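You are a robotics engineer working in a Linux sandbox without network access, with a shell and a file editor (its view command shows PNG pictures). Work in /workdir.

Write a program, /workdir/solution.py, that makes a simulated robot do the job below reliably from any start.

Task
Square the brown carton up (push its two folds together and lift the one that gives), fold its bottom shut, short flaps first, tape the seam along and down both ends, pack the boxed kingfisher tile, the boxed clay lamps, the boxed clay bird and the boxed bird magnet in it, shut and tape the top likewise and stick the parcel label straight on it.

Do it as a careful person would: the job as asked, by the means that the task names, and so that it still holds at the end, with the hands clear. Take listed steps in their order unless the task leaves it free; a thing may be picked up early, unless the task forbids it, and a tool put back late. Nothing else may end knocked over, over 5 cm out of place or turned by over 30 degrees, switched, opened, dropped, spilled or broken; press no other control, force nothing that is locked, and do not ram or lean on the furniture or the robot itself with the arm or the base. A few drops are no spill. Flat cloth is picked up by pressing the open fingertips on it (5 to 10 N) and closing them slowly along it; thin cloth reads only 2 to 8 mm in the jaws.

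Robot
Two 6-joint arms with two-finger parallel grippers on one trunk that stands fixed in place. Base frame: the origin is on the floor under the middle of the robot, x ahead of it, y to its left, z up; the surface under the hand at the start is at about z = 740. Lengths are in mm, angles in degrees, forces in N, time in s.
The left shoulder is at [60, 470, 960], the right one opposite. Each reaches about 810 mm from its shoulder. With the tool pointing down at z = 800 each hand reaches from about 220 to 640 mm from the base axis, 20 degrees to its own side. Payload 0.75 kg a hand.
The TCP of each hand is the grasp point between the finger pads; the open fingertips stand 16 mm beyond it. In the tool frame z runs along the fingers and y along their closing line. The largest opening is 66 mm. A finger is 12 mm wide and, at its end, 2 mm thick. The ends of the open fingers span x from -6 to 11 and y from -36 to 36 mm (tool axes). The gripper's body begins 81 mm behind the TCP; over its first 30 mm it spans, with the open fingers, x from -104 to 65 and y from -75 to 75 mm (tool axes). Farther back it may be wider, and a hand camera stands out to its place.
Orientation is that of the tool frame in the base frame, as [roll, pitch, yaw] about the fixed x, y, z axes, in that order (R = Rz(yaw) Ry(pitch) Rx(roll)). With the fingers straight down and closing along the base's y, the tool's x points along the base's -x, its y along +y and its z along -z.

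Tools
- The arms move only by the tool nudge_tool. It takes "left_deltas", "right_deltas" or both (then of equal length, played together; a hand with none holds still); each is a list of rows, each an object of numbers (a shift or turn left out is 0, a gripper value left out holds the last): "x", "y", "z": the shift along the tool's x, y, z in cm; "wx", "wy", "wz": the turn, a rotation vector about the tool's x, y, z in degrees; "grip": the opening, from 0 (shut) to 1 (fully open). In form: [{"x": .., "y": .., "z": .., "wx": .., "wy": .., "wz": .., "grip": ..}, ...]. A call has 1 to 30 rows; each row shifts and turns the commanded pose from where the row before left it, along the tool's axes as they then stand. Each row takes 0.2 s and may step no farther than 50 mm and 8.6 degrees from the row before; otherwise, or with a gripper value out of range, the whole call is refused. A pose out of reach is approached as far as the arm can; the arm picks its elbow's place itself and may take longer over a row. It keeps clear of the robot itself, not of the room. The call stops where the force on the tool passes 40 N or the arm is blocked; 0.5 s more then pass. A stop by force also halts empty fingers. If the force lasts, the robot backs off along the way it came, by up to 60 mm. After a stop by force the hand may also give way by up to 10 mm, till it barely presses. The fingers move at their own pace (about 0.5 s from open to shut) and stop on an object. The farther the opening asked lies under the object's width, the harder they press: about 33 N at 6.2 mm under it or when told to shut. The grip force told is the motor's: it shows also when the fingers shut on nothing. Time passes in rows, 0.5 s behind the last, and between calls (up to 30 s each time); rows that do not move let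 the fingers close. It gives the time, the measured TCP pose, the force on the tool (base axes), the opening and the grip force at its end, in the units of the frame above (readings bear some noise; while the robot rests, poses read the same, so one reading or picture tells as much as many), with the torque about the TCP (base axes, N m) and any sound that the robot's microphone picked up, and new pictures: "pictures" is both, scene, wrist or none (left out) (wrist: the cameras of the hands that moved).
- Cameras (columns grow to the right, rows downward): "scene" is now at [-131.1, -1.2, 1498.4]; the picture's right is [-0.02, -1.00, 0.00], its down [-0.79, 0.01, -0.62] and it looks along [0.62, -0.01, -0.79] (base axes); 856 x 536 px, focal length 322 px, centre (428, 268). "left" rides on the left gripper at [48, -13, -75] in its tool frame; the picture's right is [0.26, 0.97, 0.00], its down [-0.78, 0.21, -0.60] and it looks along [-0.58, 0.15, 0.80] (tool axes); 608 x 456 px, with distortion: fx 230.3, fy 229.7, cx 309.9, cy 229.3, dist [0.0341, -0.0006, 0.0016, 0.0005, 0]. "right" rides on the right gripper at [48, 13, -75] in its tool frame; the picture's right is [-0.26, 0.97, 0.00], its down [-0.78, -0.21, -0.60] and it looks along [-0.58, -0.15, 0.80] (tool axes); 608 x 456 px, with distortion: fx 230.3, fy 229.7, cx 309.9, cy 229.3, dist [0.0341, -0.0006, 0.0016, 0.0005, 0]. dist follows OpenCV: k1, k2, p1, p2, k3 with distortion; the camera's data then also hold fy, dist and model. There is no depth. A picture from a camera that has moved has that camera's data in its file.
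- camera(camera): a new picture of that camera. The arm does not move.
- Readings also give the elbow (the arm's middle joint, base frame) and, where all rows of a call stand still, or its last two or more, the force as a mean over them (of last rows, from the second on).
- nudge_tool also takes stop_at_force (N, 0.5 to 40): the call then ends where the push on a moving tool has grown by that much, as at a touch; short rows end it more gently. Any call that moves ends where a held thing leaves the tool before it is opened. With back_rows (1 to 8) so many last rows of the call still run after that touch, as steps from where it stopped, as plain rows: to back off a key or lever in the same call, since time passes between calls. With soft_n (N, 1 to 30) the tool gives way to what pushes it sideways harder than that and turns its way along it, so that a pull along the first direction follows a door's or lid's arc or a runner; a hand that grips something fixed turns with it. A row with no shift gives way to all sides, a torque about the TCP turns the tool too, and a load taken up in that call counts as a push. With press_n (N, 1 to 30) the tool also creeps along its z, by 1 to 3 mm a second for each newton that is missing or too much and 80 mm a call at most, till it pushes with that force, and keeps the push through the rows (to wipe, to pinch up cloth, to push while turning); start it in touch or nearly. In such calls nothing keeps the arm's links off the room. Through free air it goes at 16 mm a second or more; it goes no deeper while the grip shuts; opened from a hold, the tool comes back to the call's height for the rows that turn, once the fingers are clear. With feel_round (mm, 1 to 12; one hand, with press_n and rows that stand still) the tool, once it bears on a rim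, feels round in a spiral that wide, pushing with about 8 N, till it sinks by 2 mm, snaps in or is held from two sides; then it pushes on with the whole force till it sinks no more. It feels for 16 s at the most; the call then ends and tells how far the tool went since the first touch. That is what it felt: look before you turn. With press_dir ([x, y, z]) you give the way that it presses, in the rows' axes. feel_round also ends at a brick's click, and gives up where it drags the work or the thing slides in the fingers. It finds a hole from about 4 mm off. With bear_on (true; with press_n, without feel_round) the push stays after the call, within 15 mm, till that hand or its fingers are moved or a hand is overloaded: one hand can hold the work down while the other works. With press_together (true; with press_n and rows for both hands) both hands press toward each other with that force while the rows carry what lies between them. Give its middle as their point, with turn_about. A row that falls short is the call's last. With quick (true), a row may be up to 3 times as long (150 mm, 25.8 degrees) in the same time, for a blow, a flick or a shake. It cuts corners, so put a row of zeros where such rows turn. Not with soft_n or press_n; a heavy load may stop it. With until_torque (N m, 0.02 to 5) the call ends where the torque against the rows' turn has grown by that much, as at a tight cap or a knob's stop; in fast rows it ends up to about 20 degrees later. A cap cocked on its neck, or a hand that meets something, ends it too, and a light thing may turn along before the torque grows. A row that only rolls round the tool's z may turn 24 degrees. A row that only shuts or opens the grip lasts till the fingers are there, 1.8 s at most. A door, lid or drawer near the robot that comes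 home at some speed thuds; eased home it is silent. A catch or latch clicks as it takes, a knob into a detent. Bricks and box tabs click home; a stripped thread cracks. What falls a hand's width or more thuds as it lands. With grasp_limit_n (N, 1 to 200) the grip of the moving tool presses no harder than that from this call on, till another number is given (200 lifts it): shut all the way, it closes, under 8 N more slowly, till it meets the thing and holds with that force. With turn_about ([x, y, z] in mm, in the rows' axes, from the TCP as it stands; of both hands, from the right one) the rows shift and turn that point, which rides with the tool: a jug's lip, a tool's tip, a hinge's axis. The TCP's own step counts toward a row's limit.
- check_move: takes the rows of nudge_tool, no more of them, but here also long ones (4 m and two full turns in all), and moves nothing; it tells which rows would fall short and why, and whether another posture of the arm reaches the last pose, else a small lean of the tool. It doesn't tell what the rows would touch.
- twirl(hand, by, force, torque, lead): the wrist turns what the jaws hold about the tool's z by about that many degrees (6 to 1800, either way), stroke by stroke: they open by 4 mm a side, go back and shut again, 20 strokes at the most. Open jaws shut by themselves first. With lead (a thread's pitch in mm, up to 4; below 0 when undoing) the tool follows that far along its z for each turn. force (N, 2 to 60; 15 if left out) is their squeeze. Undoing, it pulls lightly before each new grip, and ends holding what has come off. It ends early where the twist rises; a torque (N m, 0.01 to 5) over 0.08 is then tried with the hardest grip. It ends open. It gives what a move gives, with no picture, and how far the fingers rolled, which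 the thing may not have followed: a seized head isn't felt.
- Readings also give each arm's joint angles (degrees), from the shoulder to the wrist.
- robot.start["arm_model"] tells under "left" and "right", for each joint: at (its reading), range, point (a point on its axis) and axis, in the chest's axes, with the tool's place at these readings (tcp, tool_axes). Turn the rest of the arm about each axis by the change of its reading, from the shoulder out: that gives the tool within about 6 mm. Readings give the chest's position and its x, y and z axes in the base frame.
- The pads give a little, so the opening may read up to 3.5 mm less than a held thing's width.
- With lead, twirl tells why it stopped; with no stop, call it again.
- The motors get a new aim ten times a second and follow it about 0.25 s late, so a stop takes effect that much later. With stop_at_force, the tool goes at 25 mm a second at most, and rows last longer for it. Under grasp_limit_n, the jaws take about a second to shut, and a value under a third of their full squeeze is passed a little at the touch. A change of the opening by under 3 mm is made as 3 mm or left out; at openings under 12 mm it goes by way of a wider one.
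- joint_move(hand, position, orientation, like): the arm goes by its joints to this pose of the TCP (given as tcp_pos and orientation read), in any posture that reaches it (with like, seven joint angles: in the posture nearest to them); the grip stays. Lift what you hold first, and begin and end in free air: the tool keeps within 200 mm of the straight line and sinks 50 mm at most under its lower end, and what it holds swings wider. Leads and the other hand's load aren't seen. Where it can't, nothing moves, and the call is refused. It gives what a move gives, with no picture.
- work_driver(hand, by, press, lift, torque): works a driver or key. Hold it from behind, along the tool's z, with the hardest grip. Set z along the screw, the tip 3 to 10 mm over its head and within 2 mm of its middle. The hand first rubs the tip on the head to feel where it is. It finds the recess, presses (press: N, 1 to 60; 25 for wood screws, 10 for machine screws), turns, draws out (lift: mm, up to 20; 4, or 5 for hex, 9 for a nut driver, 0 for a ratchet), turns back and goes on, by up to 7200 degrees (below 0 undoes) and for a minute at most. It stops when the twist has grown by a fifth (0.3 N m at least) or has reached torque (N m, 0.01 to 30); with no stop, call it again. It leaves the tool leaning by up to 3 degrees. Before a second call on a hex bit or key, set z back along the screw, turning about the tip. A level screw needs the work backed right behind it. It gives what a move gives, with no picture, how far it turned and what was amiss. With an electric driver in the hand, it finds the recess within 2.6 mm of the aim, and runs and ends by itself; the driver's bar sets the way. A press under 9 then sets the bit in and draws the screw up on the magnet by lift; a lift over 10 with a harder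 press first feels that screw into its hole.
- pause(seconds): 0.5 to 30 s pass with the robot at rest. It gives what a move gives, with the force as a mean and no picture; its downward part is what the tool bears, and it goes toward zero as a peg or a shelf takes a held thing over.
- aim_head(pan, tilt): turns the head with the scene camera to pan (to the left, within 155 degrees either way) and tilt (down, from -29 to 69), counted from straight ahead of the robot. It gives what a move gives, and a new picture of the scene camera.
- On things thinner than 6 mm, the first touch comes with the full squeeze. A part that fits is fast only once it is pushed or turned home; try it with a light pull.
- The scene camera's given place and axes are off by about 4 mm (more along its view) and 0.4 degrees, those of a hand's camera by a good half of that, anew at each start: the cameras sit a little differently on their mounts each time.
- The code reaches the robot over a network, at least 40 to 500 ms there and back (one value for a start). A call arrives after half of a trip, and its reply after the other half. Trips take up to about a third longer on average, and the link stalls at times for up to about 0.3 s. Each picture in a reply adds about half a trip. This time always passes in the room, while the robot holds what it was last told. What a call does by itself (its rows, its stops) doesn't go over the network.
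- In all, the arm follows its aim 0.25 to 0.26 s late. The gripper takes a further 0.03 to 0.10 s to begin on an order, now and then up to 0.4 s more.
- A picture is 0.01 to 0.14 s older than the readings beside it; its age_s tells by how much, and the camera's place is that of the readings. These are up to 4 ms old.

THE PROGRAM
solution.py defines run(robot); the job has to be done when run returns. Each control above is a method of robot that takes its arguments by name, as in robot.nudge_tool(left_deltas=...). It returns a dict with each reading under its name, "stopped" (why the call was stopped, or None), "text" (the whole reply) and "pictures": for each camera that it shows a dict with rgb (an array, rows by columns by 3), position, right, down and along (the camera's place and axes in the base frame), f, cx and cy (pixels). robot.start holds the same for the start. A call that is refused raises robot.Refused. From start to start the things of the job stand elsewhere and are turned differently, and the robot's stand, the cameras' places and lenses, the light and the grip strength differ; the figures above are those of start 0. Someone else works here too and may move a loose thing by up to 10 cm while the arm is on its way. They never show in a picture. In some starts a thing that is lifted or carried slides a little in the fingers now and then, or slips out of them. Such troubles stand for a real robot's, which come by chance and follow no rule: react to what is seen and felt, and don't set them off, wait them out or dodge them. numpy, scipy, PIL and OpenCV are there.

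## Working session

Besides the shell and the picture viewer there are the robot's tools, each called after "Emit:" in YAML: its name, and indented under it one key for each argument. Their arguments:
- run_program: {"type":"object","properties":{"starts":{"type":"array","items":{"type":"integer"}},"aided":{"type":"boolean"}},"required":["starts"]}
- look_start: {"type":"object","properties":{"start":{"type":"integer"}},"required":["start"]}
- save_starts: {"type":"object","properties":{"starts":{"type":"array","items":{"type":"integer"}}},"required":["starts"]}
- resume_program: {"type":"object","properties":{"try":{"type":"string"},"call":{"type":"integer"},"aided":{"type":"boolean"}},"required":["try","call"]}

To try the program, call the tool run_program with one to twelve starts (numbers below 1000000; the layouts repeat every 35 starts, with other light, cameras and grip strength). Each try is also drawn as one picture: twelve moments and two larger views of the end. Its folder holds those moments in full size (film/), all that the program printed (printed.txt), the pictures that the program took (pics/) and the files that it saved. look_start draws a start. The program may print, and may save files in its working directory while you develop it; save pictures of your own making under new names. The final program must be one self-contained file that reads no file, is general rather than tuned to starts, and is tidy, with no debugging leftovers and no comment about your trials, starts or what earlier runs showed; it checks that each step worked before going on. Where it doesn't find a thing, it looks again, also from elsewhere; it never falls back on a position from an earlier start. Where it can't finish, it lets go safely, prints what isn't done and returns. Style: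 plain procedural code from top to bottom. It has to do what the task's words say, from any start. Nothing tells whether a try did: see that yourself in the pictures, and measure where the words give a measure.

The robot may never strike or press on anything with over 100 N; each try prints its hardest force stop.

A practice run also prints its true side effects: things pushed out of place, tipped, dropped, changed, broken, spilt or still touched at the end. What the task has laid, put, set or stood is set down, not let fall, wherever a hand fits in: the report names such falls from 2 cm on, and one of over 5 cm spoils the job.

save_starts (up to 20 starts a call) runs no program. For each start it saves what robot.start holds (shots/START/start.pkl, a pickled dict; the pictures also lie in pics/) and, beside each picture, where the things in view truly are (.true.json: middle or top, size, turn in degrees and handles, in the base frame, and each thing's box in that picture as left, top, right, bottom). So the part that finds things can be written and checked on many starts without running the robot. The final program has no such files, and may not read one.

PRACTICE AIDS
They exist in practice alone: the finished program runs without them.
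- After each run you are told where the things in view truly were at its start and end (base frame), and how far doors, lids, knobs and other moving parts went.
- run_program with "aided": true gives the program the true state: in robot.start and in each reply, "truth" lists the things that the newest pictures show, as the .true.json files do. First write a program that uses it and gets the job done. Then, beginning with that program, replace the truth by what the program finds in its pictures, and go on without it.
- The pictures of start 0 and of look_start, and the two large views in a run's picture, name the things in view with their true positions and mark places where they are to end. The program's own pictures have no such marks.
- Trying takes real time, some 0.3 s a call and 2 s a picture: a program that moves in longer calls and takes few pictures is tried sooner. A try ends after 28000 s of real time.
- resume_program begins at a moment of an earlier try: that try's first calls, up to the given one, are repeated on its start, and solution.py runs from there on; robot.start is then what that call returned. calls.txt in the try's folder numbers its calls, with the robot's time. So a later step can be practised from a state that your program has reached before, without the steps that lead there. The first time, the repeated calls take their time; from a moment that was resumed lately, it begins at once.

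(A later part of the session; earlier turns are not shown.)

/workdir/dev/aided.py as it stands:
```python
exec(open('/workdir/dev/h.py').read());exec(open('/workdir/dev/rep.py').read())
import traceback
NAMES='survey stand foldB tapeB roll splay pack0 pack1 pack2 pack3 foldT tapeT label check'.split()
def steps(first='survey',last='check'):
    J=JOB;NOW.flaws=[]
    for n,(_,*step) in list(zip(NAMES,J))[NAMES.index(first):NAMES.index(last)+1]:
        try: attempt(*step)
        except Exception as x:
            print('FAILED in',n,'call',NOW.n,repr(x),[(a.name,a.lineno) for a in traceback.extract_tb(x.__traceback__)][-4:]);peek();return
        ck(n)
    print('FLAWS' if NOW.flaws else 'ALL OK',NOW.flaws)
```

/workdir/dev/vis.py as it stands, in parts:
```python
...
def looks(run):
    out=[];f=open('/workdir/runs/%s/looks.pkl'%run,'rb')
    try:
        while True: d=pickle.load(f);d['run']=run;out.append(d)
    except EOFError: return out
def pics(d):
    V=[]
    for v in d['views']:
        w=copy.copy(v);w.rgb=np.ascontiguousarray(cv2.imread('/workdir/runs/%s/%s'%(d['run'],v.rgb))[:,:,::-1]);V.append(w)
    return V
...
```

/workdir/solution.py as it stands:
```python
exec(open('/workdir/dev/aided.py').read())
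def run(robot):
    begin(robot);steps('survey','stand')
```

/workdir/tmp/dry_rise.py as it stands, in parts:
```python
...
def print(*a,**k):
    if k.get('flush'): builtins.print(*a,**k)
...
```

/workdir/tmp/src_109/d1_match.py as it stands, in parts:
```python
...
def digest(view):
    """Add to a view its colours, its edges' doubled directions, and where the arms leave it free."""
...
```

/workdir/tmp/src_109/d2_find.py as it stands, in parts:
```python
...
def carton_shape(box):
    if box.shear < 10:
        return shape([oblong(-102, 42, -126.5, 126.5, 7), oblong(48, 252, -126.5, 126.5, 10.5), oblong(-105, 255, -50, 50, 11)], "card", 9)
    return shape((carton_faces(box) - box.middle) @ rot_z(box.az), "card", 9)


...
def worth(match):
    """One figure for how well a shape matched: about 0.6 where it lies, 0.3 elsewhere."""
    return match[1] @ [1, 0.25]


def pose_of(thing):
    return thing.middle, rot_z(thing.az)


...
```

```bash
cd /workdir && cat runs/110_start1056/log.txt | cut -c1-160; ls runs/110_start1056 | head -70; cat src/d1_match.py
```

```text
 28 calib px 0.31 n 404 [array([-0.3,  0.3,  0.6,  2.7, -2.9,  1.6]), array([-0.4,  0.4,  0.3, -0.6,  0.7,  1.9])]
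 28 find_all sleeve sh2 w 0.63 (0.38) at [424 -13] -102 moved [ -25 -114] -12 carton err [-2.2 -4.6] -0.8 tilt 0
 28 find_all   w 0.70 (0.52) at [ 429 -356] -9 moved [5 7] -9 pe gun err [-6.1 -1.6] 0.3 tilt 0
 28 find_all   w 0.68 (0.46) at [ 415 -488] -10 moved [-9  5] -10  label err [-6.1 -1.6] -1.0 tilt 0
 28 find_all   w 0.49 (0.32) at [515 412] 168 moved [ 90 136] 168 r tile err [ -1.8 -10. ] -1.2 tilt 0
 28 find_all   w 0.60 (0.42) at [443 196] -112 moved [ 19 -80] -112  lamps err [ 0.4 -5.5] -1.7 tilt 0
 28 find_all   w 0.51 (0.41) at [306 220] 126 moved [-119  -56] 126 y bird err [ 3.  -3.2] -0.4 tilt 0
 28 find_all   w 0.47 (0.33) at [527 291] 31 moved [103  15] 31 magnet err [-2.2 -6.5] -0.7 tilt 0
 28 == CK survey t 34.0
 28 drag r0,9
 33 find_flat sleeve sh2 w 0.63 (0.40) at [421 -14] -102 moved [-4  0] 0 carton err [-5.8 -5.1] -0.8 tilt 0
 41 find_flat sleeve sh2 w 0.63 (0.40) at [423 -13] -102 moved [ 0 -8] -0 carton err [-4.5 -4.3] -0.2 tilt 0
 41 drag r0,8
 46 find_flat sleeve sh2 w 0.63 (0.39) at [422 -13] -102 moved [0 0] 0 carton err [-5.  -4.3] -0.2 tilt 0
 54 find_flat sleeve sh2 w 0.63 (0.39) at [424 -12] -102 moved [ 0 -7] 0 carton err [-5.3 -4.3] 0.8 tilt 0
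 59 find_flat sleeve sh2 w 0.65 (0.41) at [424 -13] -103 moved [ 0 -1] -1 carton err [-5.8 -5.3] 0.0 tilt 0
 62 table -6.6 -3.6 True 4.2 15.49
 67 edge off -0.2 s362.9
 76 span 362.4 -> 355.1 push 24
 86 find_sleeve sleeve sh74 w 0.43 (0.26) at [434  23] -102 moved [10 37] 1 carton err [ 8.7 34.9] 0.4 tilt 0
 92 find_sleeve sleeve sh74 w 0.35 (0.20) at [435  25] -102 moved [0 1] -0 carton err [ 9.1 36.2] 0.2 tilt 0
 92 MISHAP the squared carton was not found
101 find_carton_anew sleeve sh74 w 0.31 (0.12) at [438  49] -95 moved [ 4 24] 6 carton err [-6.   9.3] 6.6 tilt 0
104 find_sleeve sleeve sh44 w 0.58 (0.35) at [442  34] -102 moved [  4 -14] -6 carton err [-2.4 -5. ] 0.2 tilt 0
109 find_sleeve sleeve sh44 w 0.48 (0.29) at [440  33] -103 moved [-2 -1] -1 carton err [-4.2 -6.1] -0.9 tilt 0
117 find_sleeve sleeve sh44 w 0.45 (0.25) at [463  26] -97 moved [23 -8] 6 carton err [-5.2 -9.9] -1.3 tilt 0
121 find_sleeve sleeve sh44 w 0.45 (0.26) at [464  26] -97 moved [0 0] 0 carton err [-4.9 -9.9] -1.2 tilt 0
128 find_sleeve sleeve sh44 w 0.48 (0.29) at [478  25] -93 moved [14 -1] 4 carton err [-3.9 -8.7] -0.5 tilt 0
132 find_sleeve sleeve sh44 w 0.48 (0.29) at [479  24] -94 moved [ 2 -1] -0 carton err [-2.4 -9.9] -0.9 tilt 0
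136 MISHAP the left hand missed the flap
145 find_carton_anew sleeve sh44 w 0.57 (0.35) at [510  29] -91 moved [30  5] 3 carton err [ 0.1 -5.5] -1.4 tilt 0
148 find_sleeve sleeve sh44 w 0.54 (0.32) at [510  25] -92 moved [ 1 -4] -1 carton err [ 1.  -9.8] -2.0 tilt 0
153 find_sleeve sleeve sh44 w 0.46 (0.27) at [510  22] -92 moved [-1 -3] 0 carton err [  0.1 -12.4] -1.6 tilt 0
160 find_sleeve sleeve sh44 w 0.49 (0.31) at [527  22] -92 moved [18  0] 0 carton err [ 0.7 -9.3] -1.6 tilt 0
164 find_sleeve sleeve sh44 w 0.50 (0.31) at [527  23] -92 moved [0 0] 0 carton err [ 0.8 -8.8] -1.5 tilt 0
172 find_sleeve sleeve sh44 w 0.26 (0.09) at [569  14] -93 moved [42 -9] -1 carton err [  7.4 -16. ] 4.5 tilt 0
172 MISHAP the squared carton was not found
181 find_carton_anew sleeve sh2 w 0.38 (0.14) at [582  28] -89 moved [13 15] 4 carton err [20.4 -1.4] 8.1 tilt 0
198 find_flat sleeve sh2 w 0.39 (0.15) at [585  31] -87 moved [4 2] 1 carton err [23.9  1.1] 9.6 tilt 0
198 MISHAP a thing was not found
207 find_carton_anew sleeve sh2 w 0.37 (0.14) at [583  34] -88 moved [1 6] 1 carton err [21.7  4.7] 9.1 tilt 0
224 find_flat sleeve sh2 w 0.39 (0.15) at [584  31] -88 moved [ 1 -4] -0 carton err [22.7  1.2] 8.9 tilt 0
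224 MISHAP a thing was not found
calls.txt
film
film.png
log.txt
looks.pkl
pics
printed.txt
solution.py
states.pkl
v028_0_left.png
v028_10_left.png
v028_11_right.png
v028_12_left.png
v028_13_right.png
v028_14_left.png
v028_15_right.png
v028_16_scene.png
v028_1_right.png
v028_2_left.png
v028_3_right.png
v028_4_left.png
v028_5_right.png
v028_6_left.png
v028_7_right.png
v028_8_left.png
v028_9_right.png
v033_0_scene.png
v033_1_left.png
v033_2_right.png
v041_0_scene.png
v041_1_left.png
v041_2_right.png
v046_0_scene.png
v046_1_left.png
v046_2_right.png
v054_0_scene.png
v054_1_left.png
v054_2_right.png
v059_0_scene.png
v059_1_left.png
v059_2_right.png
v086_0_scene.png
v086_1_left.png
v086_2_right.png
v092_0_scene.png
v092_1_left.png
v092_2_right.png
v101_0_scene.png
v101_1_left.png
v101_2_right.png
v104_0_scene.png
v104_1_left.png
v104_2_right.png
v109_0_scene.png
v109_1_left.png
v109_2_right.png
v117_0_scene.png
v117_1_left.png
v117_2_right.png
v121_0_scene.png
v121_1_left.png
v121_2_right.png
v128_0_scene.png
v128_1_left.png
v128_2_right.png
v132_0_scene.png
v132_1_left.png
v132_2_right.png
v145_0_scene.png
v145_1_left.png


# ---------------------------------------------------------------- matching shapes to pictures

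COLOURS = {"teal": (155, 195, 0.17, 1, 0.15, 1), "red": (-15, 18, 0.35, 1, 0.15, 1), "yellow": (44, 62, 0.55, 1, 0.25, 1),
           "white": (-60, 300, 0, 0.2, 0.55, 1), "grey": (-60, 300, 0, 0.22, 0, 0.62), "blue": (198, 230, 0.33, 1, 0.15, 1),
           "orange": (18, 46, 0.62, 1, 0.25, 1), "card": (22, 52, 0.25, 0.8, 0.15, 1)}  # ranges of hue, saturation, value


def digest(view):
    """Add to a view its colours, its edges' doubled directions, and where the arms leave it free."""
    rgb = cv2.GaussianBlur(view.rgb.astype(np.float32) / 255, (0, 0), 0.6)
    view.hsv = cv2.cvtColor(rgb, cv2.COLOR_RGB2HSV)
    view.hsv[..., 0] -= 360 * (view.hsv[..., 0] > 300)
    arms = np.zeros(rgb.shape[:2], np.uint8)
    for hand, (q, width) in view.arms.items():
        middles, sizes = balls(hand, q, width)
        middles, sizes = np.vstack([middles, np.linspace(SHOULDER[hand], links(hand, q)[2], 6)]), np.r_[sizes, [55] * 6]
        for pixel, depth, size in zip(project(view, middles), (middles - view.eye) @ view.axes[:, 2], sizes):
            if depth > 15 and np.abs(pixel).max() < 3000:
                cv2.circle(arms, tuple(map(int, pixel)), int(view.focal[0] * (size * 1.3 + 10) / depth), 1, -1)
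    dark = (view.hsv[..., 2] < 0.14) | (view.hsv[..., 2] < 0.42) & (view.hsv[..., 1] < 0.33) & (np.abs(view.hsv[..., 0] - 105) > 40)
    view.free = 1 - cv2.dilate(cv2.morphologyEx(arms * dark, cv2.MORPH_OPEN, np.ones((2, 2))), np.ones((5, 5))).astype(np.float32)
    gx, gy = [cv2.Sobel(np.log(rgb + 0.12), -1, dx, 1 - dx, scale=1 / 8) for dx in (1, 0)]
    xx, yy, xy = (gx * gx).mean(2), (gy * gy).mean(2), (gx * gy).mean(2)
    steep = np.sqrt(xx + yy) + 1e-6
    view.layers = {("edges", 0): np.dstack([yy - xx, -2 * xy]) * (view.free / steep / (steep + 0.05))[..., None], ("free", 0): view.free}
    return view


def look(*names):
    return [digest(picture(name)) for name in names]


def sample(view, name, pixels, blur=0):
    """The edges, the free share or a colour's share at rows of pixels, blurred by about so many pixels."""
    level = int(np.clip(np.round(np.log2(blur + 1e-3)) + 1, 0, 6))
    if (name, 0) not in view.layers:
        view.layers[name, 0] = cv2.inRange(view.hsv, COLOURS[name][::2], COLOURS[name][1::2]) * view.free / 255
    if (name, level) not in view.layers:
        view.layers[name, level] = cv2.GaussianBlur(view.layers[name, 0], (0, 0), 2 ** (level - 1))
    return cv2.remap(view.layers[name, level], np.clip(pixels, -9, 9999).astype(np.float32), None, cv2.INTER_LINEAR)


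def outline(corners, step):
    """Points along the sides of a polygon, and the side's direction at each."""
    sides = np.roll(corners, -1, 0) - corners
    lengths = np.linalg.norm(sides, axis=1)
    count = int(lengths.sum() / step) + 1
    side, share = np.divmod(np.interp((np.arange(count) + 0.5) / count * lengths.sum(), np.r_[0, np.cumsum(lengths)], np.arange(len(sides) + 1)), 1)
    side = side.astype(int)
    return corners[side] + sides[side] * share[:, None], sides[side] / lengths[side, None]


def shape(faces, colours, step, barred=()):
    """Convex faces with marks on them: points on their edges, and points within that are to have their colours.

    The shape is not looked for within the barred blocks.
    """
    faces, colours = [np.asarray(face, float) for face in faces], np.broadcast_to(colours, len(faces))
    edges, within = [outline(face, step) for face in faces], {}
    for face, colour in zip(faces, colours):
        for share in (0.85, 0.5) if colour else ():
            within.setdefault(colour, []).append(outline(face.mean(0) + (face - face.mean(0)) * share, step * 2)[0])
    points, along = map(np.vstack, zip(*edges))
    marks = {"edges": points, **{name: np.vstack(p) for name, p in within.items()}}
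    return SimpleNamespace(faces=faces, marks=marks, along=along, barred=barred)


def in_sight(eye, points, faces):
    """Which points no face hides from the eye."""
    seen, lines = np.ones(len(points), bool), points - eye
    for face in faces:
        sides = np.roll(face, -1, 0) - face
        normal = unit(cross(sides[0], sides[1]))
        inward = np.cross(normal, sides) / np.linalg.norm(sides, axis=1, keepdims=True)
        height, beyond = (eye - face[0]) @ normal, (points - face[0]) @ normal
        behind = np.flatnonzero(beyond * np.sign(height) < -0.4)
        through = eye + lines[behind] * (height / (height - beyond[behind]))[:, None]
        seen[behind[(through @ inward.T - (face * inward).sum(1)).min(1) > -0.5]] = False
    return seen


def edge_support(view, points, along, shifts, blur):
    """For each shift and each point: how well the picture has an edge there that runs the given way."""
    way = project(view, points + along) - project(view, points)
    double = 2 * np.arctan2(way[:, 1], way[:, 0])
    return (sample(view, "edges", project(view, points + shifts[:, None]), blur) * np.column_stack([np.cos(double), np.sin(double)])).sum(2)


def visible(views, model, pose):
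    return [{name: in_sight((view.eye - pose[0]) @ pose[1], points, model.faces) for name, points in model.marks.items()} for view in views]


def support(views, model, pose, sight, shifts, blur):
    """For each shift of a posed shape: the edge and the colour found at its marks; and how many of each are in view."""
    found, counts = np.zeros((2, len(shifts))), np.zeros(2)
    for view, seen in zip(views, sight):
        pixels = blur * view.focal[0] / np.linalg.norm(pose[0] - view.eye)
        for name, points in model.marks.items():
            if seen[name].any():
                points, kind = pose[0] + points[seen[name]] @ pose[1].T, int(name != "edges")
                if kind:
                    found[1] += sample(view, name, project(view, points + shifts[:, None]), pixels).sum(1)
                else:
                    found[0] += edge_support(view, points, model.along[seen[name]] @ pose[1].T, shifts, pixels).sum(1) * max(1, pixels / 2) ** 0.7
                counts[kind] += sample(view, "free", project(view, points[None])).sum()
    return found, counts


def fit(views, model, pose, reach, swing, plane=np.eye(3), coarse=None):
    """Shift a shape within a plane and turn it there, from coarse to fine, till it matches the views.

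    Gives its pose, and the shares of its edges and of its colours that the views show.
    """
    size, step = np.linalg.norm(model.marks["edges"], axis=1).mean(), min(max(reach / 5, 2), 8 + reach / 60)
    weights = np.array([1, 0.4 * len(model.marks["edges"]) / max(1, sum(map(len, model.marks.values())) - len(model.marks["edges"]))])
    best, used = [(0, pose)], coarse or views
    while step > 0.25:
        across, turns = np.arange(-round(reach / step), round(reach / step) + 1) * step, int(np.ceil(np.radians(swing) * size / step))
        shifts, found = np.stack(np.meshgrid(across, across, 0), -1).reshape(-1, 3) @ plane.T, []
        for _, (p, rotation) in best:
            sights = {}
            for angle in np.linspace(-swing, swing, 2 * turns + 1):
                turned, key = (p, turn(plane[:, 2] * angle) @ rotation), round(angle / 40)
                sights[key] = sights.get(key) or visible(used, model, turned)
                worth = weights @ support(used, model, turned, sights[key], shifts, step * 0.55)[0]
                for block in model.barred:
                    worth[outside(p + shifts, block) < 0] = -np.inf
                found += [(worth[k], (p + shifts[k], turned[1])) for k in np.argsort(-worth)[:1 + len(shifts) // 300]]
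        best = []
        for worth, (p, rotation) in sorted(found, key=lambda item: -item[0])[:300]:
            if len(best) < step - 1.5 * bool(best) and all(np.linalg.norm(p - q) + np.linalg.norm(rotation - r) * size > 3 * step for _, (q, r) in best) or not best:
                best.append((worth, (p, rotation)))
        used, step = views, step / 2
        reach, swing = 2 * step, min(swing, np.degrees(2 * step / size))
    pose = best[0][1]
    found, counts = support(views, model, pose, visible(views, model, pose), np.zeros((1, 3)), 0.5)
    return pose, found[:, 0] / (counts + 10)
```

```bash
cd /workdir && cp tmp/solution_109.py solution.py; cat dev/h.py | head -70; ls tmp/*.py | tr '\n' ' '; grep -h find_sleeve runs/0[78]*/log.txt runs/1*/log.txt 2>/dev/null | awk '{print $4,$6}' | sort | uniq -c | sort -k2,2 -k3,3 | awk '{printf "%s %s x%s; ",$2,$3,$1}'; nproc
```

```text
# dev harness: loads src/*.py into this namespace, logs calls, saves state for resume
import glob as _g, pickle, os, sys, time, copy
for _f in sorted(_g.glob('/workdir/src/*.py')): exec(compile(open(_f).read(),_f,'exec'))
np.set_printoptions(precision=1,suppress=True,linewidth=220)
_call=call;_play=play
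VERB=[False]
def _save():
    d={k:v for k,v in NOW.__dict__.items() if k not in('robot','views')}
    with open('states.pkl','ab') as f: pickle.dump((NOW.n,d,ARM),f)
def call(name,**k):
    r=_call(name,**k);NOW.n+=1
    for t in r.get('truth',[]) or []: NOW.T[t['name']]=dict(t,n=NOW.n)
    NOW.read.pop('truth',None)
    if 'out of reach' in r['text']: print('%3d'%NOW.n,'SHORT',[l for l in r['text'].split('\n') if 'out of reach' in l])
    if 'sound' in r['text'].lower() and VERB[0]: print([l for l in r['text'].split('\n') if 'sound' in l.lower()])
    if r.get('stopped'): print('%3d'%NOW.n,'STOPPED',r['stopped'][:150])
    if name!='nudge_tool': _save()
    return r
def play(paths,**k):
    ok=_play(paths,**k);_save()
    if VERB[0]: print('%3d'%NOW.n,' | '.join('%s tip %s miss %s F %s g %.1f'%(h[0],where(h,ARM[h].push_at),miss(h,ARM[h].push_at),force(h),opening(h)) for h in paths))
    return ok
_jaws=jaws
def jaws(*a,**k):
    _jaws(*a,**k);_save()
def begin(robot,resume=None):
    wake(robot);NOW.n=0;NOW.T={t['name']:dict(t,n=0) for t in robot.start.get('truth',[]) or []}
    NOW.read.pop('truth',None);NOW.read.pop('arm_model',None)
    if resume:
        f=open('/workdir/runs/%s/states.pkl'%resume[0],'rb');got=None
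        try:
            while True:
                d=pickle.load(f)
                if d[0]==resume[1]: got=d
        except EOFError: pass
        NOW.__dict__.update(got[1]);ARM.update(got[2]);_save()
        for a in ARM.values(): a.__dict__.setdefault('holds',None)
        NOW.box.__dict__.setdefault('taped',False)
        if not hasattr(NOW,'board'): NOW.board=NOW.label.middle+rot_z(NOW.label.az)@Y*201,rot_z(NOW.label.az)
        for k,v in dict(edge_height=8.6,gun_place=None,packed={},flaws=[]).items(): NOW.__dict__.setdefault(k,v)
        for k,g in list(getattr(NOW,'goods',{}).items()):
            if not hasattr(g,'way'): NOW.goods[k]=good_state(k,np.r_[g.middle[:2],BOARD],g.az)
def ck(name=''):
    _save();print('%s:%d'%(name,NOW.n),end=' ');log('== CK',name,'t',NOW.read['time'])
def peek(cam='scene'):
    r=call('camera',camera=cam);T=r.get('truth',[]) or []
    sh=lambda n:n.replace('brown carton ','').replace(' bottom flap','B').replace(' top flap','T').replace('front','f').replace('back','b').replace('left','l').replace('right','r').replace(' wall','W')
    print('%3d'%NOW.n,'LOOK',cam[0],' '.join('%s=%g'%(sh(t['name']),t['now']) for t in sorted(T,key=lambda t:t['name']) if 'now' in t and abs(t['now'])>0.5),*['C %s yaw %g tilt %g'%(np.array(t['centre']).astype(int),t['yaw'],t['tilt']) for t in T if t['name']=='brown carton'])
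    return r['pictures'][cam]
def known(st):
    off={1:([-.17,-.18,.33,.58,-.76,-2.51],[-.28,.16,-.02,.76,-.75,1.62]),7:([.23,-.41,.49,.01,-2.1,-2.93],[-.73,.25,-.22,1.34,-.15,-.79])}[st]
    for h,o in zip(HANDS,off): ARM[h].offset=np.array(o);rebase(h)
tmp/ba.py tmp/bind.py tmp/boards.py tmp/brd.py tmp/bsheet.py tmp/build.py tmp/built.py tmp/c1.py tmp/c2.py tmp/cl.py tmp/clr.py tmp/cmp.py tmp/cs.py tmp/d2.py tmp/d3.py tmp/design.py tmp/dist.py tmp/dry.py tmp/dry_rise.py tmp/e087.py tmp/e088.py tmp/e089.py tmp/e089b.py tmp/e091.py tmp/e093.py tmp/e1.py tmp/e101.py tmp/e103.py tmp/e104.py tmp/e2.py tmp/e3.py tmp/ed.py tmp/fa.py tmp/feas.py tmp/feas2.py tmp/feas3.py tmp/feas4.py tmp/feas5.py tmp/feas6.py tmp/feas7.py tmp/fl.py tmp/fl2.py tmp/fp.py tmp/fr.py tmp/fv.py tmp/gap.py tmp/gap2.py tmp/gaps.py tmp/gl.py tmp/gl2.py tmp/gp2.py tmp/gplace.py tmp/gr.py tmp/gs.py tmp/gt.py tmp/hg.py tmp/hg2.py tmp/k.py tmp/k2.py tmp/kfit.py tmp/lag.py tmp/lay.py tmp/lb.py tmp/leaf.py tmp/lint.py tmp/m1030.py tmp/match.py tmp/op.py tmp/opf.py tmp/pk.py tmp/plane.py tmp/q.py tmp/r2.py tmp/reach.py tmp/s1.py tmp/s2.py tmp/s3.py tmp/sh.py tmp/sheet.py tmp/solution_089.py tmp/solution_091.py tmp/solution_095.py tmp/solution_106.py tmp/solution_107.py tmp/solution_109.py tmp/st.py tmp/st2.py tmp/stick.py tmp/stick2.py tmp/t.py tmp/t1.py tmp/t2.py tmp/t3.py tmp/t4.py tmp/t5.py tmp/t6.py tmp/t7.py tmp/t8.py tmp/t9.py tmp/tape1.py tmp/tape2.py tmp/tips.py tmp/tp.py tmp/tq.py tmp/tq2.py tmp/why.py sh44 0.26 x1; sh44 0.45 x2; sh44 0.46 x1; sh44 0.48 x3; sh44 0.49 x1; sh44 0.50 x1; sh44 0.54 x1; sh44 0.58 x1; sh62 0.60 x1; sh74 0.35 x1; sh74 0.43 x1; sh74 0.47 x4; sh74 0.48 x2; sh74 0.49 x2; sh74 0.50 x1; sh74 0.51 x1; sh80 0.47 x1; sh83 0.49 x1; sh86 0.41 x1; sh86 0.47 x1; sh86 0.51 x1; sh86 0.52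 x1; sh86 0.53 x2; sh86 0.54 x2; sh86 0.55 x1; sh86 0.56 x3; sh89 0.41 x1; sh89 0.44 x2; sh89 0.45 x1; sh89 0.48 x3; sh89 0.49 x1; sh89 0.50 x5; sh89 0.51 x3; sh89 0.52 x4; sh89 0.53 x13; sh89 0.54 x15; sh89 0.55 x23; sh89 0.56 x21; sh89 0.57 x19; sh89 0.58 x9; sh89 0.59 x2; sh89 0.60 x3; sh89 0.64 x2; sh92 0.53 x1; sh92 0.55 x2; sh92 0.56 x4; sh92 0.57 x1; sh92 0.58 x2; 2
```

```bash
cd /workdir && grep -n "def carton_faces" -A32 src/c_scene.py; grep -n "def sleeve" -A8 src/c_scene.py; grep -n "def carton_state" -A6 src/c_scene.py; grep -n "FOLD_EDGE" src/*.py | head -3; grep -n "def roomiest" -A28 src/c_scene.py; grep -n "def travel" -A45 src/c_scene.py; grep -ln looks.pkl tmp/*.py dev/*.py
```

```text
37:def carton_faces(box):
38-    """The corners of the four walls, the four near flaps and the four far flaps."""
39-    lying, height, far = STANCES[box.stance]
40-    side = 2 * WIDE * np.array([cos(box.shear), sin(box.shear), 0])
41-    a = -X * LONG - (Y * WIDE if lying else side / 2)
42-    b = a + 2 * X * LONG
43-    walls, flaps = [], [[], []]
44-    for k, (p, q) in enumerate(((b, b + side), (a + side, a), (b + side, a + side), (a, b))):
45-        along, hinge = unit(q - p), 46.5 if k < 2 else 50.5
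46-        walls.append([p - Z * hinge, q - Z * hinge, q + Z * hinge, p + Z * hinge])
47-        for found, end, angle in zip(flaps, (Z, -Z), (box.flaps[k], far)):
48-            base, reach = [p + along * 3 + end * hinge, q - along * 3 + end * hinge], FLAP * (end * cos(angle) + cross(Z, along) * sin(angle))
49-            found.append(base + [base[1] + reach, base[0] + reach])
50-    return np.array(walls + flaps[0] + flaps[1]) @ (rot_z(box.az) @ turn(X * 90 * lying)).T + box.middle + Z * height
51-
52-
53-def good_state(name, place, az, way=0):
54-    """A good resting at a place on its bottom, top, side or end, with its sizes as it lies."""
55-    length, width, height = GOODS[name].size
56-    size = np.array([(length, width, height), (length, width, height), (length, height, width), (width, height, length)][way], float)
57-    return SimpleNamespace(middle=place + Z * size[2] / 2, az=az, way=way, size=size, colour=GOODS[name].colour)
58-
59-
60-def good_faces(good):
61-    """The corners of a good's top and of its four sides."""
62-    ring = np.array([[1, 1], [-1, 1], [-1, -1], [1, -1], [1, 1]])
63-    faces = [[[*p, 1] for p in ring[:4]]] + [[[*p, -1], [*q, -1], [*q, 1], [*p, 1]] for p, q in zip(ring, ring[1:])]
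64-    return np.array(faces) * good.size / 2 @ rot_z(good.az).T + good.middle
65-
66-
67-def oblong(x0, x1, y0, y1, z):
68-    return np.array([[x0, y0, z], [x1, y0, z], [x1, y1, z], [x0, y1, z]], float)
69-
25:def sleeve():
26-    """Of the lying carton: the middle of the wall on the table, the way to its right and the way from the robot."""
27-    e = rot_z(NOW.box.az) @ X
28-    return NOW.box.middle, e, cross(Z, e)
29-
30-
31-def lid():
32-    """Of the standing carton: the middle of its shut top, the way along the seam and the way across."""
33-    middle, e, m = sleeve()
20:def carton_state(place, az, stance, shear=90.0):
21-    """The carton over a place. Its long side e heads to az; flaps: right, left, far, near, 90 when shut."""
22-    return SimpleNamespace(middle=np.r_[place[:2], TABLE], az=az, stance=stance, shear=shear, flaps=np.zeros(4), taped=False)
23-
24-
25-def sleeve():
26-    """Of the lying carton: the middle of the wall on the table, the way to its right and the way from the robot."""
src/c_scene.py:13:FOLD_EDGE = 8.6  # height of the flat carton's right fold over the table
src/e_steps.py:126:    NOW.edge_height = asked = np.clip(NOW.edge_height or table + FOLD_EDGE, table + 7, table + 11)
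src/e_steps.py:188:    poses = [fold_lifter(-4, FOLD_EDGE + up, NOW.box.shear) for up in (100, 55, 0)]
tmp/brd.py
tmp/fa.py
tmp/hg.py
tmp/hg2.py
tmp/plane.py
dev/rep.py
dev/truth.py
dev/vis.py
```

```bash
cd /workdir && cat dev/vis.py | head -30; grep -n "def roomiest" -A30 src/*.py | cut -d- -f3- | cut -c1-170; grep -n "def travel" -A42 src/*.py | cut -d- -f3- | cut -c1-170; grep -H find_sleeve runs/0[78]*/log.txt | grep -E "sh(6|7|80|83)" | cut -c6-140
```

```text
# offline vision harness
exec(open('/workdir/dev/h.py').read())
def looks(run):
    out=[];f=open('/workdir/runs/%s/looks.pkl'%run,'rb')
    try:
        while True: d=pickle.load(f);d['run']=run;out.append(d)
    except EOFError: return out
def pics(d):
    V=[]
    for v in d['views']:
        w=copy.copy(v);w.rgb=np.ascontiguousarray(cv2.imread('/workdir/runs/%s/%s'%(d['run'],v.rgb))[:,:,::-1]);V.append(w)
    return V
def tgood(d,n):
    t=d['truth']['boxed '+n];return SimpleNamespace(middle=np.array(t['centre'],float),az=t['yaw'])
def draw(view,faces=(),points=None,scale=2,pad=25,size=None,colour=(255,0,255),box=None):
    im=cv2.resize(view.rgb,None,fx=scale,fy=scale,interpolation=cv2.INTER_CUBIC);al=[]
    for f in faces:
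        f=np.array(f);P=np.vstack([np.linspace(a,b,8) for a,b in zip(f,np.roll(f,-1,0))]);px=(project(view,P)+.5)*scale-.5;al.append(px)
        if np.abs(px).max()<1e4: cv2.polylines(im,[np.int32(px*16)],True,colour,1,cv2.LINE_AA,4)
    if points is not None and len(points):
        px=(project(view,points)+.5)*scale-.5;al.append(px)
        for p in px[np.abs(px).max(1)<1e4]: cv2.circle(im,tuple(np.int32(p*16)),12,colour,-1,cv2.LINE_AA,4)
    if al and box is None:
        al=np.vstack(al);lo=np.clip(al.min(0)-pad,0,np.array(im.shape[1::-1])-20).astype(int);hi=np.clip(al.max(0)+pad,lo+20,im.shape[1::-1]).astype(int);im=im[lo[1]:hi[1],lo[0]:hi[0]]
    if size: k=min(size[0]/im.shape[1],size[1]/im.shape[0]);im=cv2.resize(im,None,fx=k,fy=k,interpolation=cv2.INTER_AREA if k<1 else cv2.INTER_CUBIC)
    return im
def sheet(ims,cols,name='/workdir/tmp/a.png'):
    h=max(i.shape[0] for i in ims);w=max(i.shape[1] for i in ims);W=np.zeros((h*((len(ims)+cols-1)//cols),w*cols,3),np.uint8)
    for k,i in enumerate(ims): W[k//cols*h:k//cols*h+i.shape[0],k%cols*w:k%cols*w+i.shape[1]]=i if i.ndim==3 else i[...,None]
    cv2.imwrite(name,W[:,:,::-1])
src/a_core.py:346:def roomiest(hand, options, route, enough=22, **more):
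    """The first option whose route has room enough, else the best one: its route, first joint angles and the option."""
    best = (3, None, None)
    for option in options:
        spare, first = room(hand, route(option), **more)
        if spare > best[0]:
            best = spare, first, option
        if spare >= enough:
            break
    if best[1] is None:
        raise OutOfReach("a pose is out of reach")
    return route(best[2]), best[1], best[2]


def glide(goals, **options):
    """Move evenly by the joints to the angles given per hand."""
    count = 1
    for hand, q in goals.items():
        poses = [forward(hand, ARM[hand].q + (q - ARM[hand].q) * share) for share in np.linspace(0, 1, 9)]
        for a, b in zip(poses, poses[1:]):
            count = max(count, 8 * np.linalg.norm(a[0] - b[0]) / 44, np.linalg.norm(turn_of(a[1].T @ b[1])))
        count = max(count, np.abs(q - ARM[hand].q).max() / 11)
    shares = np.linspace(0, 1, int(np.ceil(count)) + 1)[1:]
    done = play({h: [ARM[h].q + (q - ARM[h].q) * share for share in shares] for h, q in goals.items()}, **options)
    if not done and NOW.stop != "short":
        raise Failed("a move was stopped: " + NOW.stop)
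    for hand, q in goals.items():
        if not done or np.abs(joints(hand) - q).max() > 12:
            anchor(hand, q)


src/a_core.py:424:def travel(left=None, right=None, **options):
    """Move to joint angles by a way that keeps clear of the things on the table, raising the arms as need be."""
    goals, blocks = by_hand(left, right), obstacles()
    start = {hand: ARM[hand].q for hand in HANDS}
    end = {**start, **goals}
    needed = np.minimum(20, np.minimum(clearances(start, blocks), clearances(end, blocks)) - 2)

    def aside(postures, up, out):
        return {h: np.maximum(q - [out, up, 0, 0, 0, 0], JOINT_LOW + 5) if h in goals else q for h, q in postures.items()}

    best = (-np.inf, None)
    detours = [(0, 0), (12, 0), (0, 14), (12, 14), (25, 0), (25, 25), (40, 15)]
    for first, last in sorted(((a, b) for a in detours for b in detours), key=lambda pair: np.sum(pair)):
        stops = [start] + [aside(start, *first)] * any(first) + [aside(end, *last)] * any(last) + [end]
        spare = min((clearances({h: a[h] + (b[h] - a[h]) * share for h in HANDS}, blocks) - needed).min()
                    for a, b in zip(stops, stops[1:])
                    for share in np.linspace(0, 1, 3 + int(max(np.abs(a[h] - b[h]).max() for h in HANDS) / 7)))
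        if spare > best[0] + 1:
            best = spare, stops
        if spare >= 0:
            break
    for stop in best[1][1:]:
        swing(*[stop[h] if h in goals else None for h in HANDS], rest=2 if stop is end else 0, **options)


def miss(hand, own=TIP):
    """How far a point of the tool lies from its aim."""
    p, rotation = aim(hand)
    return where(hand, own) - p - rotation @ own


def settle(*hands, within=1.0, own=TIP, along=1):
    """In free air, trim the commands till the tools are at their aims, or are so along an axis."""
    for _ in range(3):
        off = [h for h in hands if np.linalg.norm(miss(h, own) * along) > within and np.linalg.norm(force(h)) < 13]
        if not off:
            break
        for hand in off:
            arm = ARM[hand]
            rest = np.clip(arm.q - joints(hand), -1.5, 1.5)
            matters = np.abs(rest) > 0.06
            arm.way = np.where(matters, np.sign(rest), arm.way)
            arm.trim = arm.trim + rest * matters * 0.9
074_start70/log.txt: 77 find_sleeve sleeve sh74 w 0.49 (0.29) at [485 105] -91 moved [ 7 41] 0 carton err [ 4.5 42.4] -0.1 tilt 0
074_start70/log.txt: 85 find_sleeve sleeve sh74 w 0.49 (0.28) at [485 106] -90 moved [ 5 38] 1 carton err [ 4.6 43.5] 0.5 tilt 0
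074_start70/log.txt: 89 find_sleeve sleeve sh74 w 0.48 (0.28) at [485 107] -90 moved [0 1] 0 carton err [ 4.6 44.4] 0.5 tilt 0
077_start70/log.txt: 74 find_sleeve sleeve sh74 w 0.47 (0.28) at [484 105] -91 moved [ 6 40] 1 carton err [ 4.2 41.8] 0.0 tilt 0
077_start70/log.txt: 92 find_sleeve sleeve sh74 w 0.48 (0.26) at [483 100] -91 moved [ 7 46] -0 carton err [ 4.8 46. ] 0.2 tilt 0
081_start100/log.txt: 63 find_sleeve sleeve sh83 w 0.49 (0.27) at [463 220] -80 moved [-4 10] 7 carton err [ 3.1 -0.4] 0.7 tilt 2
081_start100/log.txt: 67 find_sleeve sleeve sh80 w 0.47 (0.25) at [463 227] -78 moved [0 7] 3 carton err [6.1 2.2] 0.3 tilt 3
081_start100/log.txt: 83 find_sleeve sleeve sh62 w 0.60 (0.37) at [482 238] -86 moved [ 0 -3] -0 carton err [0.4 5.3] -1.3 tilt 1
085_start103/log.txt: 72 find_sleeve sleeve sh74 w 0.50 (0.31) at [474  89] -93 moved [ 6 39] 3 carton err [ 4.4 41.4] 0.8 tilt 0
085_start103/log.txt: 78 find_sleeve sleeve sh74 w 0.47 (0.30) at [475  92] -93 moved [1 3] 1 carton err [ 4.2 43. ] 1.4 tilt 0
086_start140/log.txt: 71 find_sleeve sleeve sh74 w 0.47 (0.27) at [488 104] -91 moved [ 8 41] 2 carton err [ 6.  45.3] -0.4 tilt 0
086_start140/log.txt: 77 find_sleeve sleeve sh74 w 0.47 (0.28) at [489 105] -92 moved [2 1] -0 carton err [ 7.8 45.6] -0.5 tilt 0
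087_start152/log.txt: 60 find_sleeve sleeve sh74 w 0.51 (0.31) at [481 114] -88 moved [ 5 41] 1 carton err [-2.2 46.2] -0.2 tilt 0
```

```bash
cd /workdir && cat > tmp/sl.py <<'E'
exec(open('/workdir/dev/vis.py').read())
import time
for run,ns in (('110_start1056',(86,92,101,104,145,181)),('074_start70',(77,)),('085_start103',(72,)),('086_start140',(71,)),('087_start152',(60,))):
    for d in looks(run):
        if d['n'] in ns and d['kind']!='survey':
            V=[digest(v) for v in pics(d)];box=copy.deepcopy(d['thing']);t=d['truth']['brown carton'];c=np.array(t['centre'],float)
            tw=[(x['n'],x['now'] if 'left' in n else 180-x['now']) for n,x in d['truth'].items() if n.endswith(('left wall','back wall'))]
            print(run,d['n'],'true',max(tw),'prior off',(box.middle-c)[:2]);s='';t0=time.time()
            for box.shear in (np.arange(66,103,4) if max(tw)[1]>70 else np.arange(14,55,4)):
                m=fit(V,carton_shape(box),pose_of(box),35,14);s+=' %d:%.2f(%d)'%(box.shear,worth(m),(m[0][0]-c)[1])
            print('   ',s,'%.1fs'%(time.time()-t0))
E
python tmp/sl.py
```

```text
110_start1056 86 true (86, 89.7) prior off [-1.8 -2.3]
     66:0.28(40) 70:0.35(45) 74:0.43(34) 78:0.39(26) 82:0.40(16) 86:0.42(1) 90:0.51(-5) 94:0.42(-11) 98:0.36(-6) 102:0.32(-5) 4.7s
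110_start1056 92 true (92, 90.0) prior off [ 8.7 34.9]
     66:0.32(50) 70:0.34(48) 74:0.35(36) 78:0.32(29) 82:0.34(18) 86:0.33(-3) 90:0.49(-3) 94:0.39(-7) 98:0.34(-7) 102:0.28(-7) 5.1s
110_start1056 101 true (101, 41.80000000000001) prior off [ -9.9 -14.8]
     14:0.32(0) 18:0.33(4) 22:0.35(7) 26:0.37(-9) 30:0.41(-6) 34:0.47(-6) 38:0.58(0) 42:0.62(-2) 46:0.52(-6) 50:0.41(-17) 54:0.39(-1) 4.9s
110_start1056 104 true (104, 41.80000000000001) prior off [-6.   9.3]
     14:0.31(5) 18:0.33(4) 22:0.35(6) 26:0.37(-7) 30:0.41(-7) 34:0.47(-6) 38:0.58(1) 42:0.63(-2) 46:0.53(-6) 50:0.42(-2) 54:0.39(-2) 4.5s
110_start1056 145 true (145, 42.30000000000001) prior off [-30.4 -10.9]
     14:0.34(6) 18:0.33(8) 22:0.35(-5) 26:0.39(-8) 30:0.42(-7) 34:0.49(-5) 38:0.61(3) 42:0.65(-3) 46:0.51(-7) 50:0.40(-8) 54:0.37(-4) 4.9s
110_start1056 181 true (181, 23.900000000000006) prior off [  7.4 -16. ]
     14:0.46(-4) 18:0.53(-5) 22:0.61(-2) 26:0.57(-4) 30:0.47(-5) 34:0.40(-4) 38:0.38(-1) 42:0.32(-10) 46:0.29(-7) 50:0.29(4) 54:0.30(6) 4.7s
074_start70 77 true (77, 90.2) prior off [-3.   1.7]
     66:0.35(41) 70:0.37(43) 74:0.49(42) 78:0.47(34) 82:0.44(24) 86:0.46(11) 90:0.59(0) 94:0.53(-4) 98:0.44(-8) 102:0.39(-15) 5.5s
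085_start103 72 true (72, 89.3) prior off [-2.1  2.4]
     66:0.32(49) 70:0.43(49) 74:0.49(40) 78:0.43(33) 82:0.44(22) 86:0.47(9) 90:0.57(1) 94:0.48(-6) 98:0.39(-1) 102:0.36(-4) 4.5s
086_start140 71 true (71, 90.4) prior off [-1.9  4.6]
     66:0.31(52) 70:0.42(52) 74:0.47(45) 78:0.40(35) 82:0.41(23) 86:0.45(13) 90:0.53(1) 94:0.50(-1) 98:0.41(-9) 102:0.35(-1) 5.0s
087_start152 60 true (60, 89.5) prior off [-7.1  5.5]
     66:0.32(44) 70:0.38(52) 74:0.51(46) 78:0.49(34) 82:0.45(24) 86:0.48(11) 90:0.53(2) 94:0.48(-4) 98:0.42(-13) 102:0.36(-3) 4.5s
```

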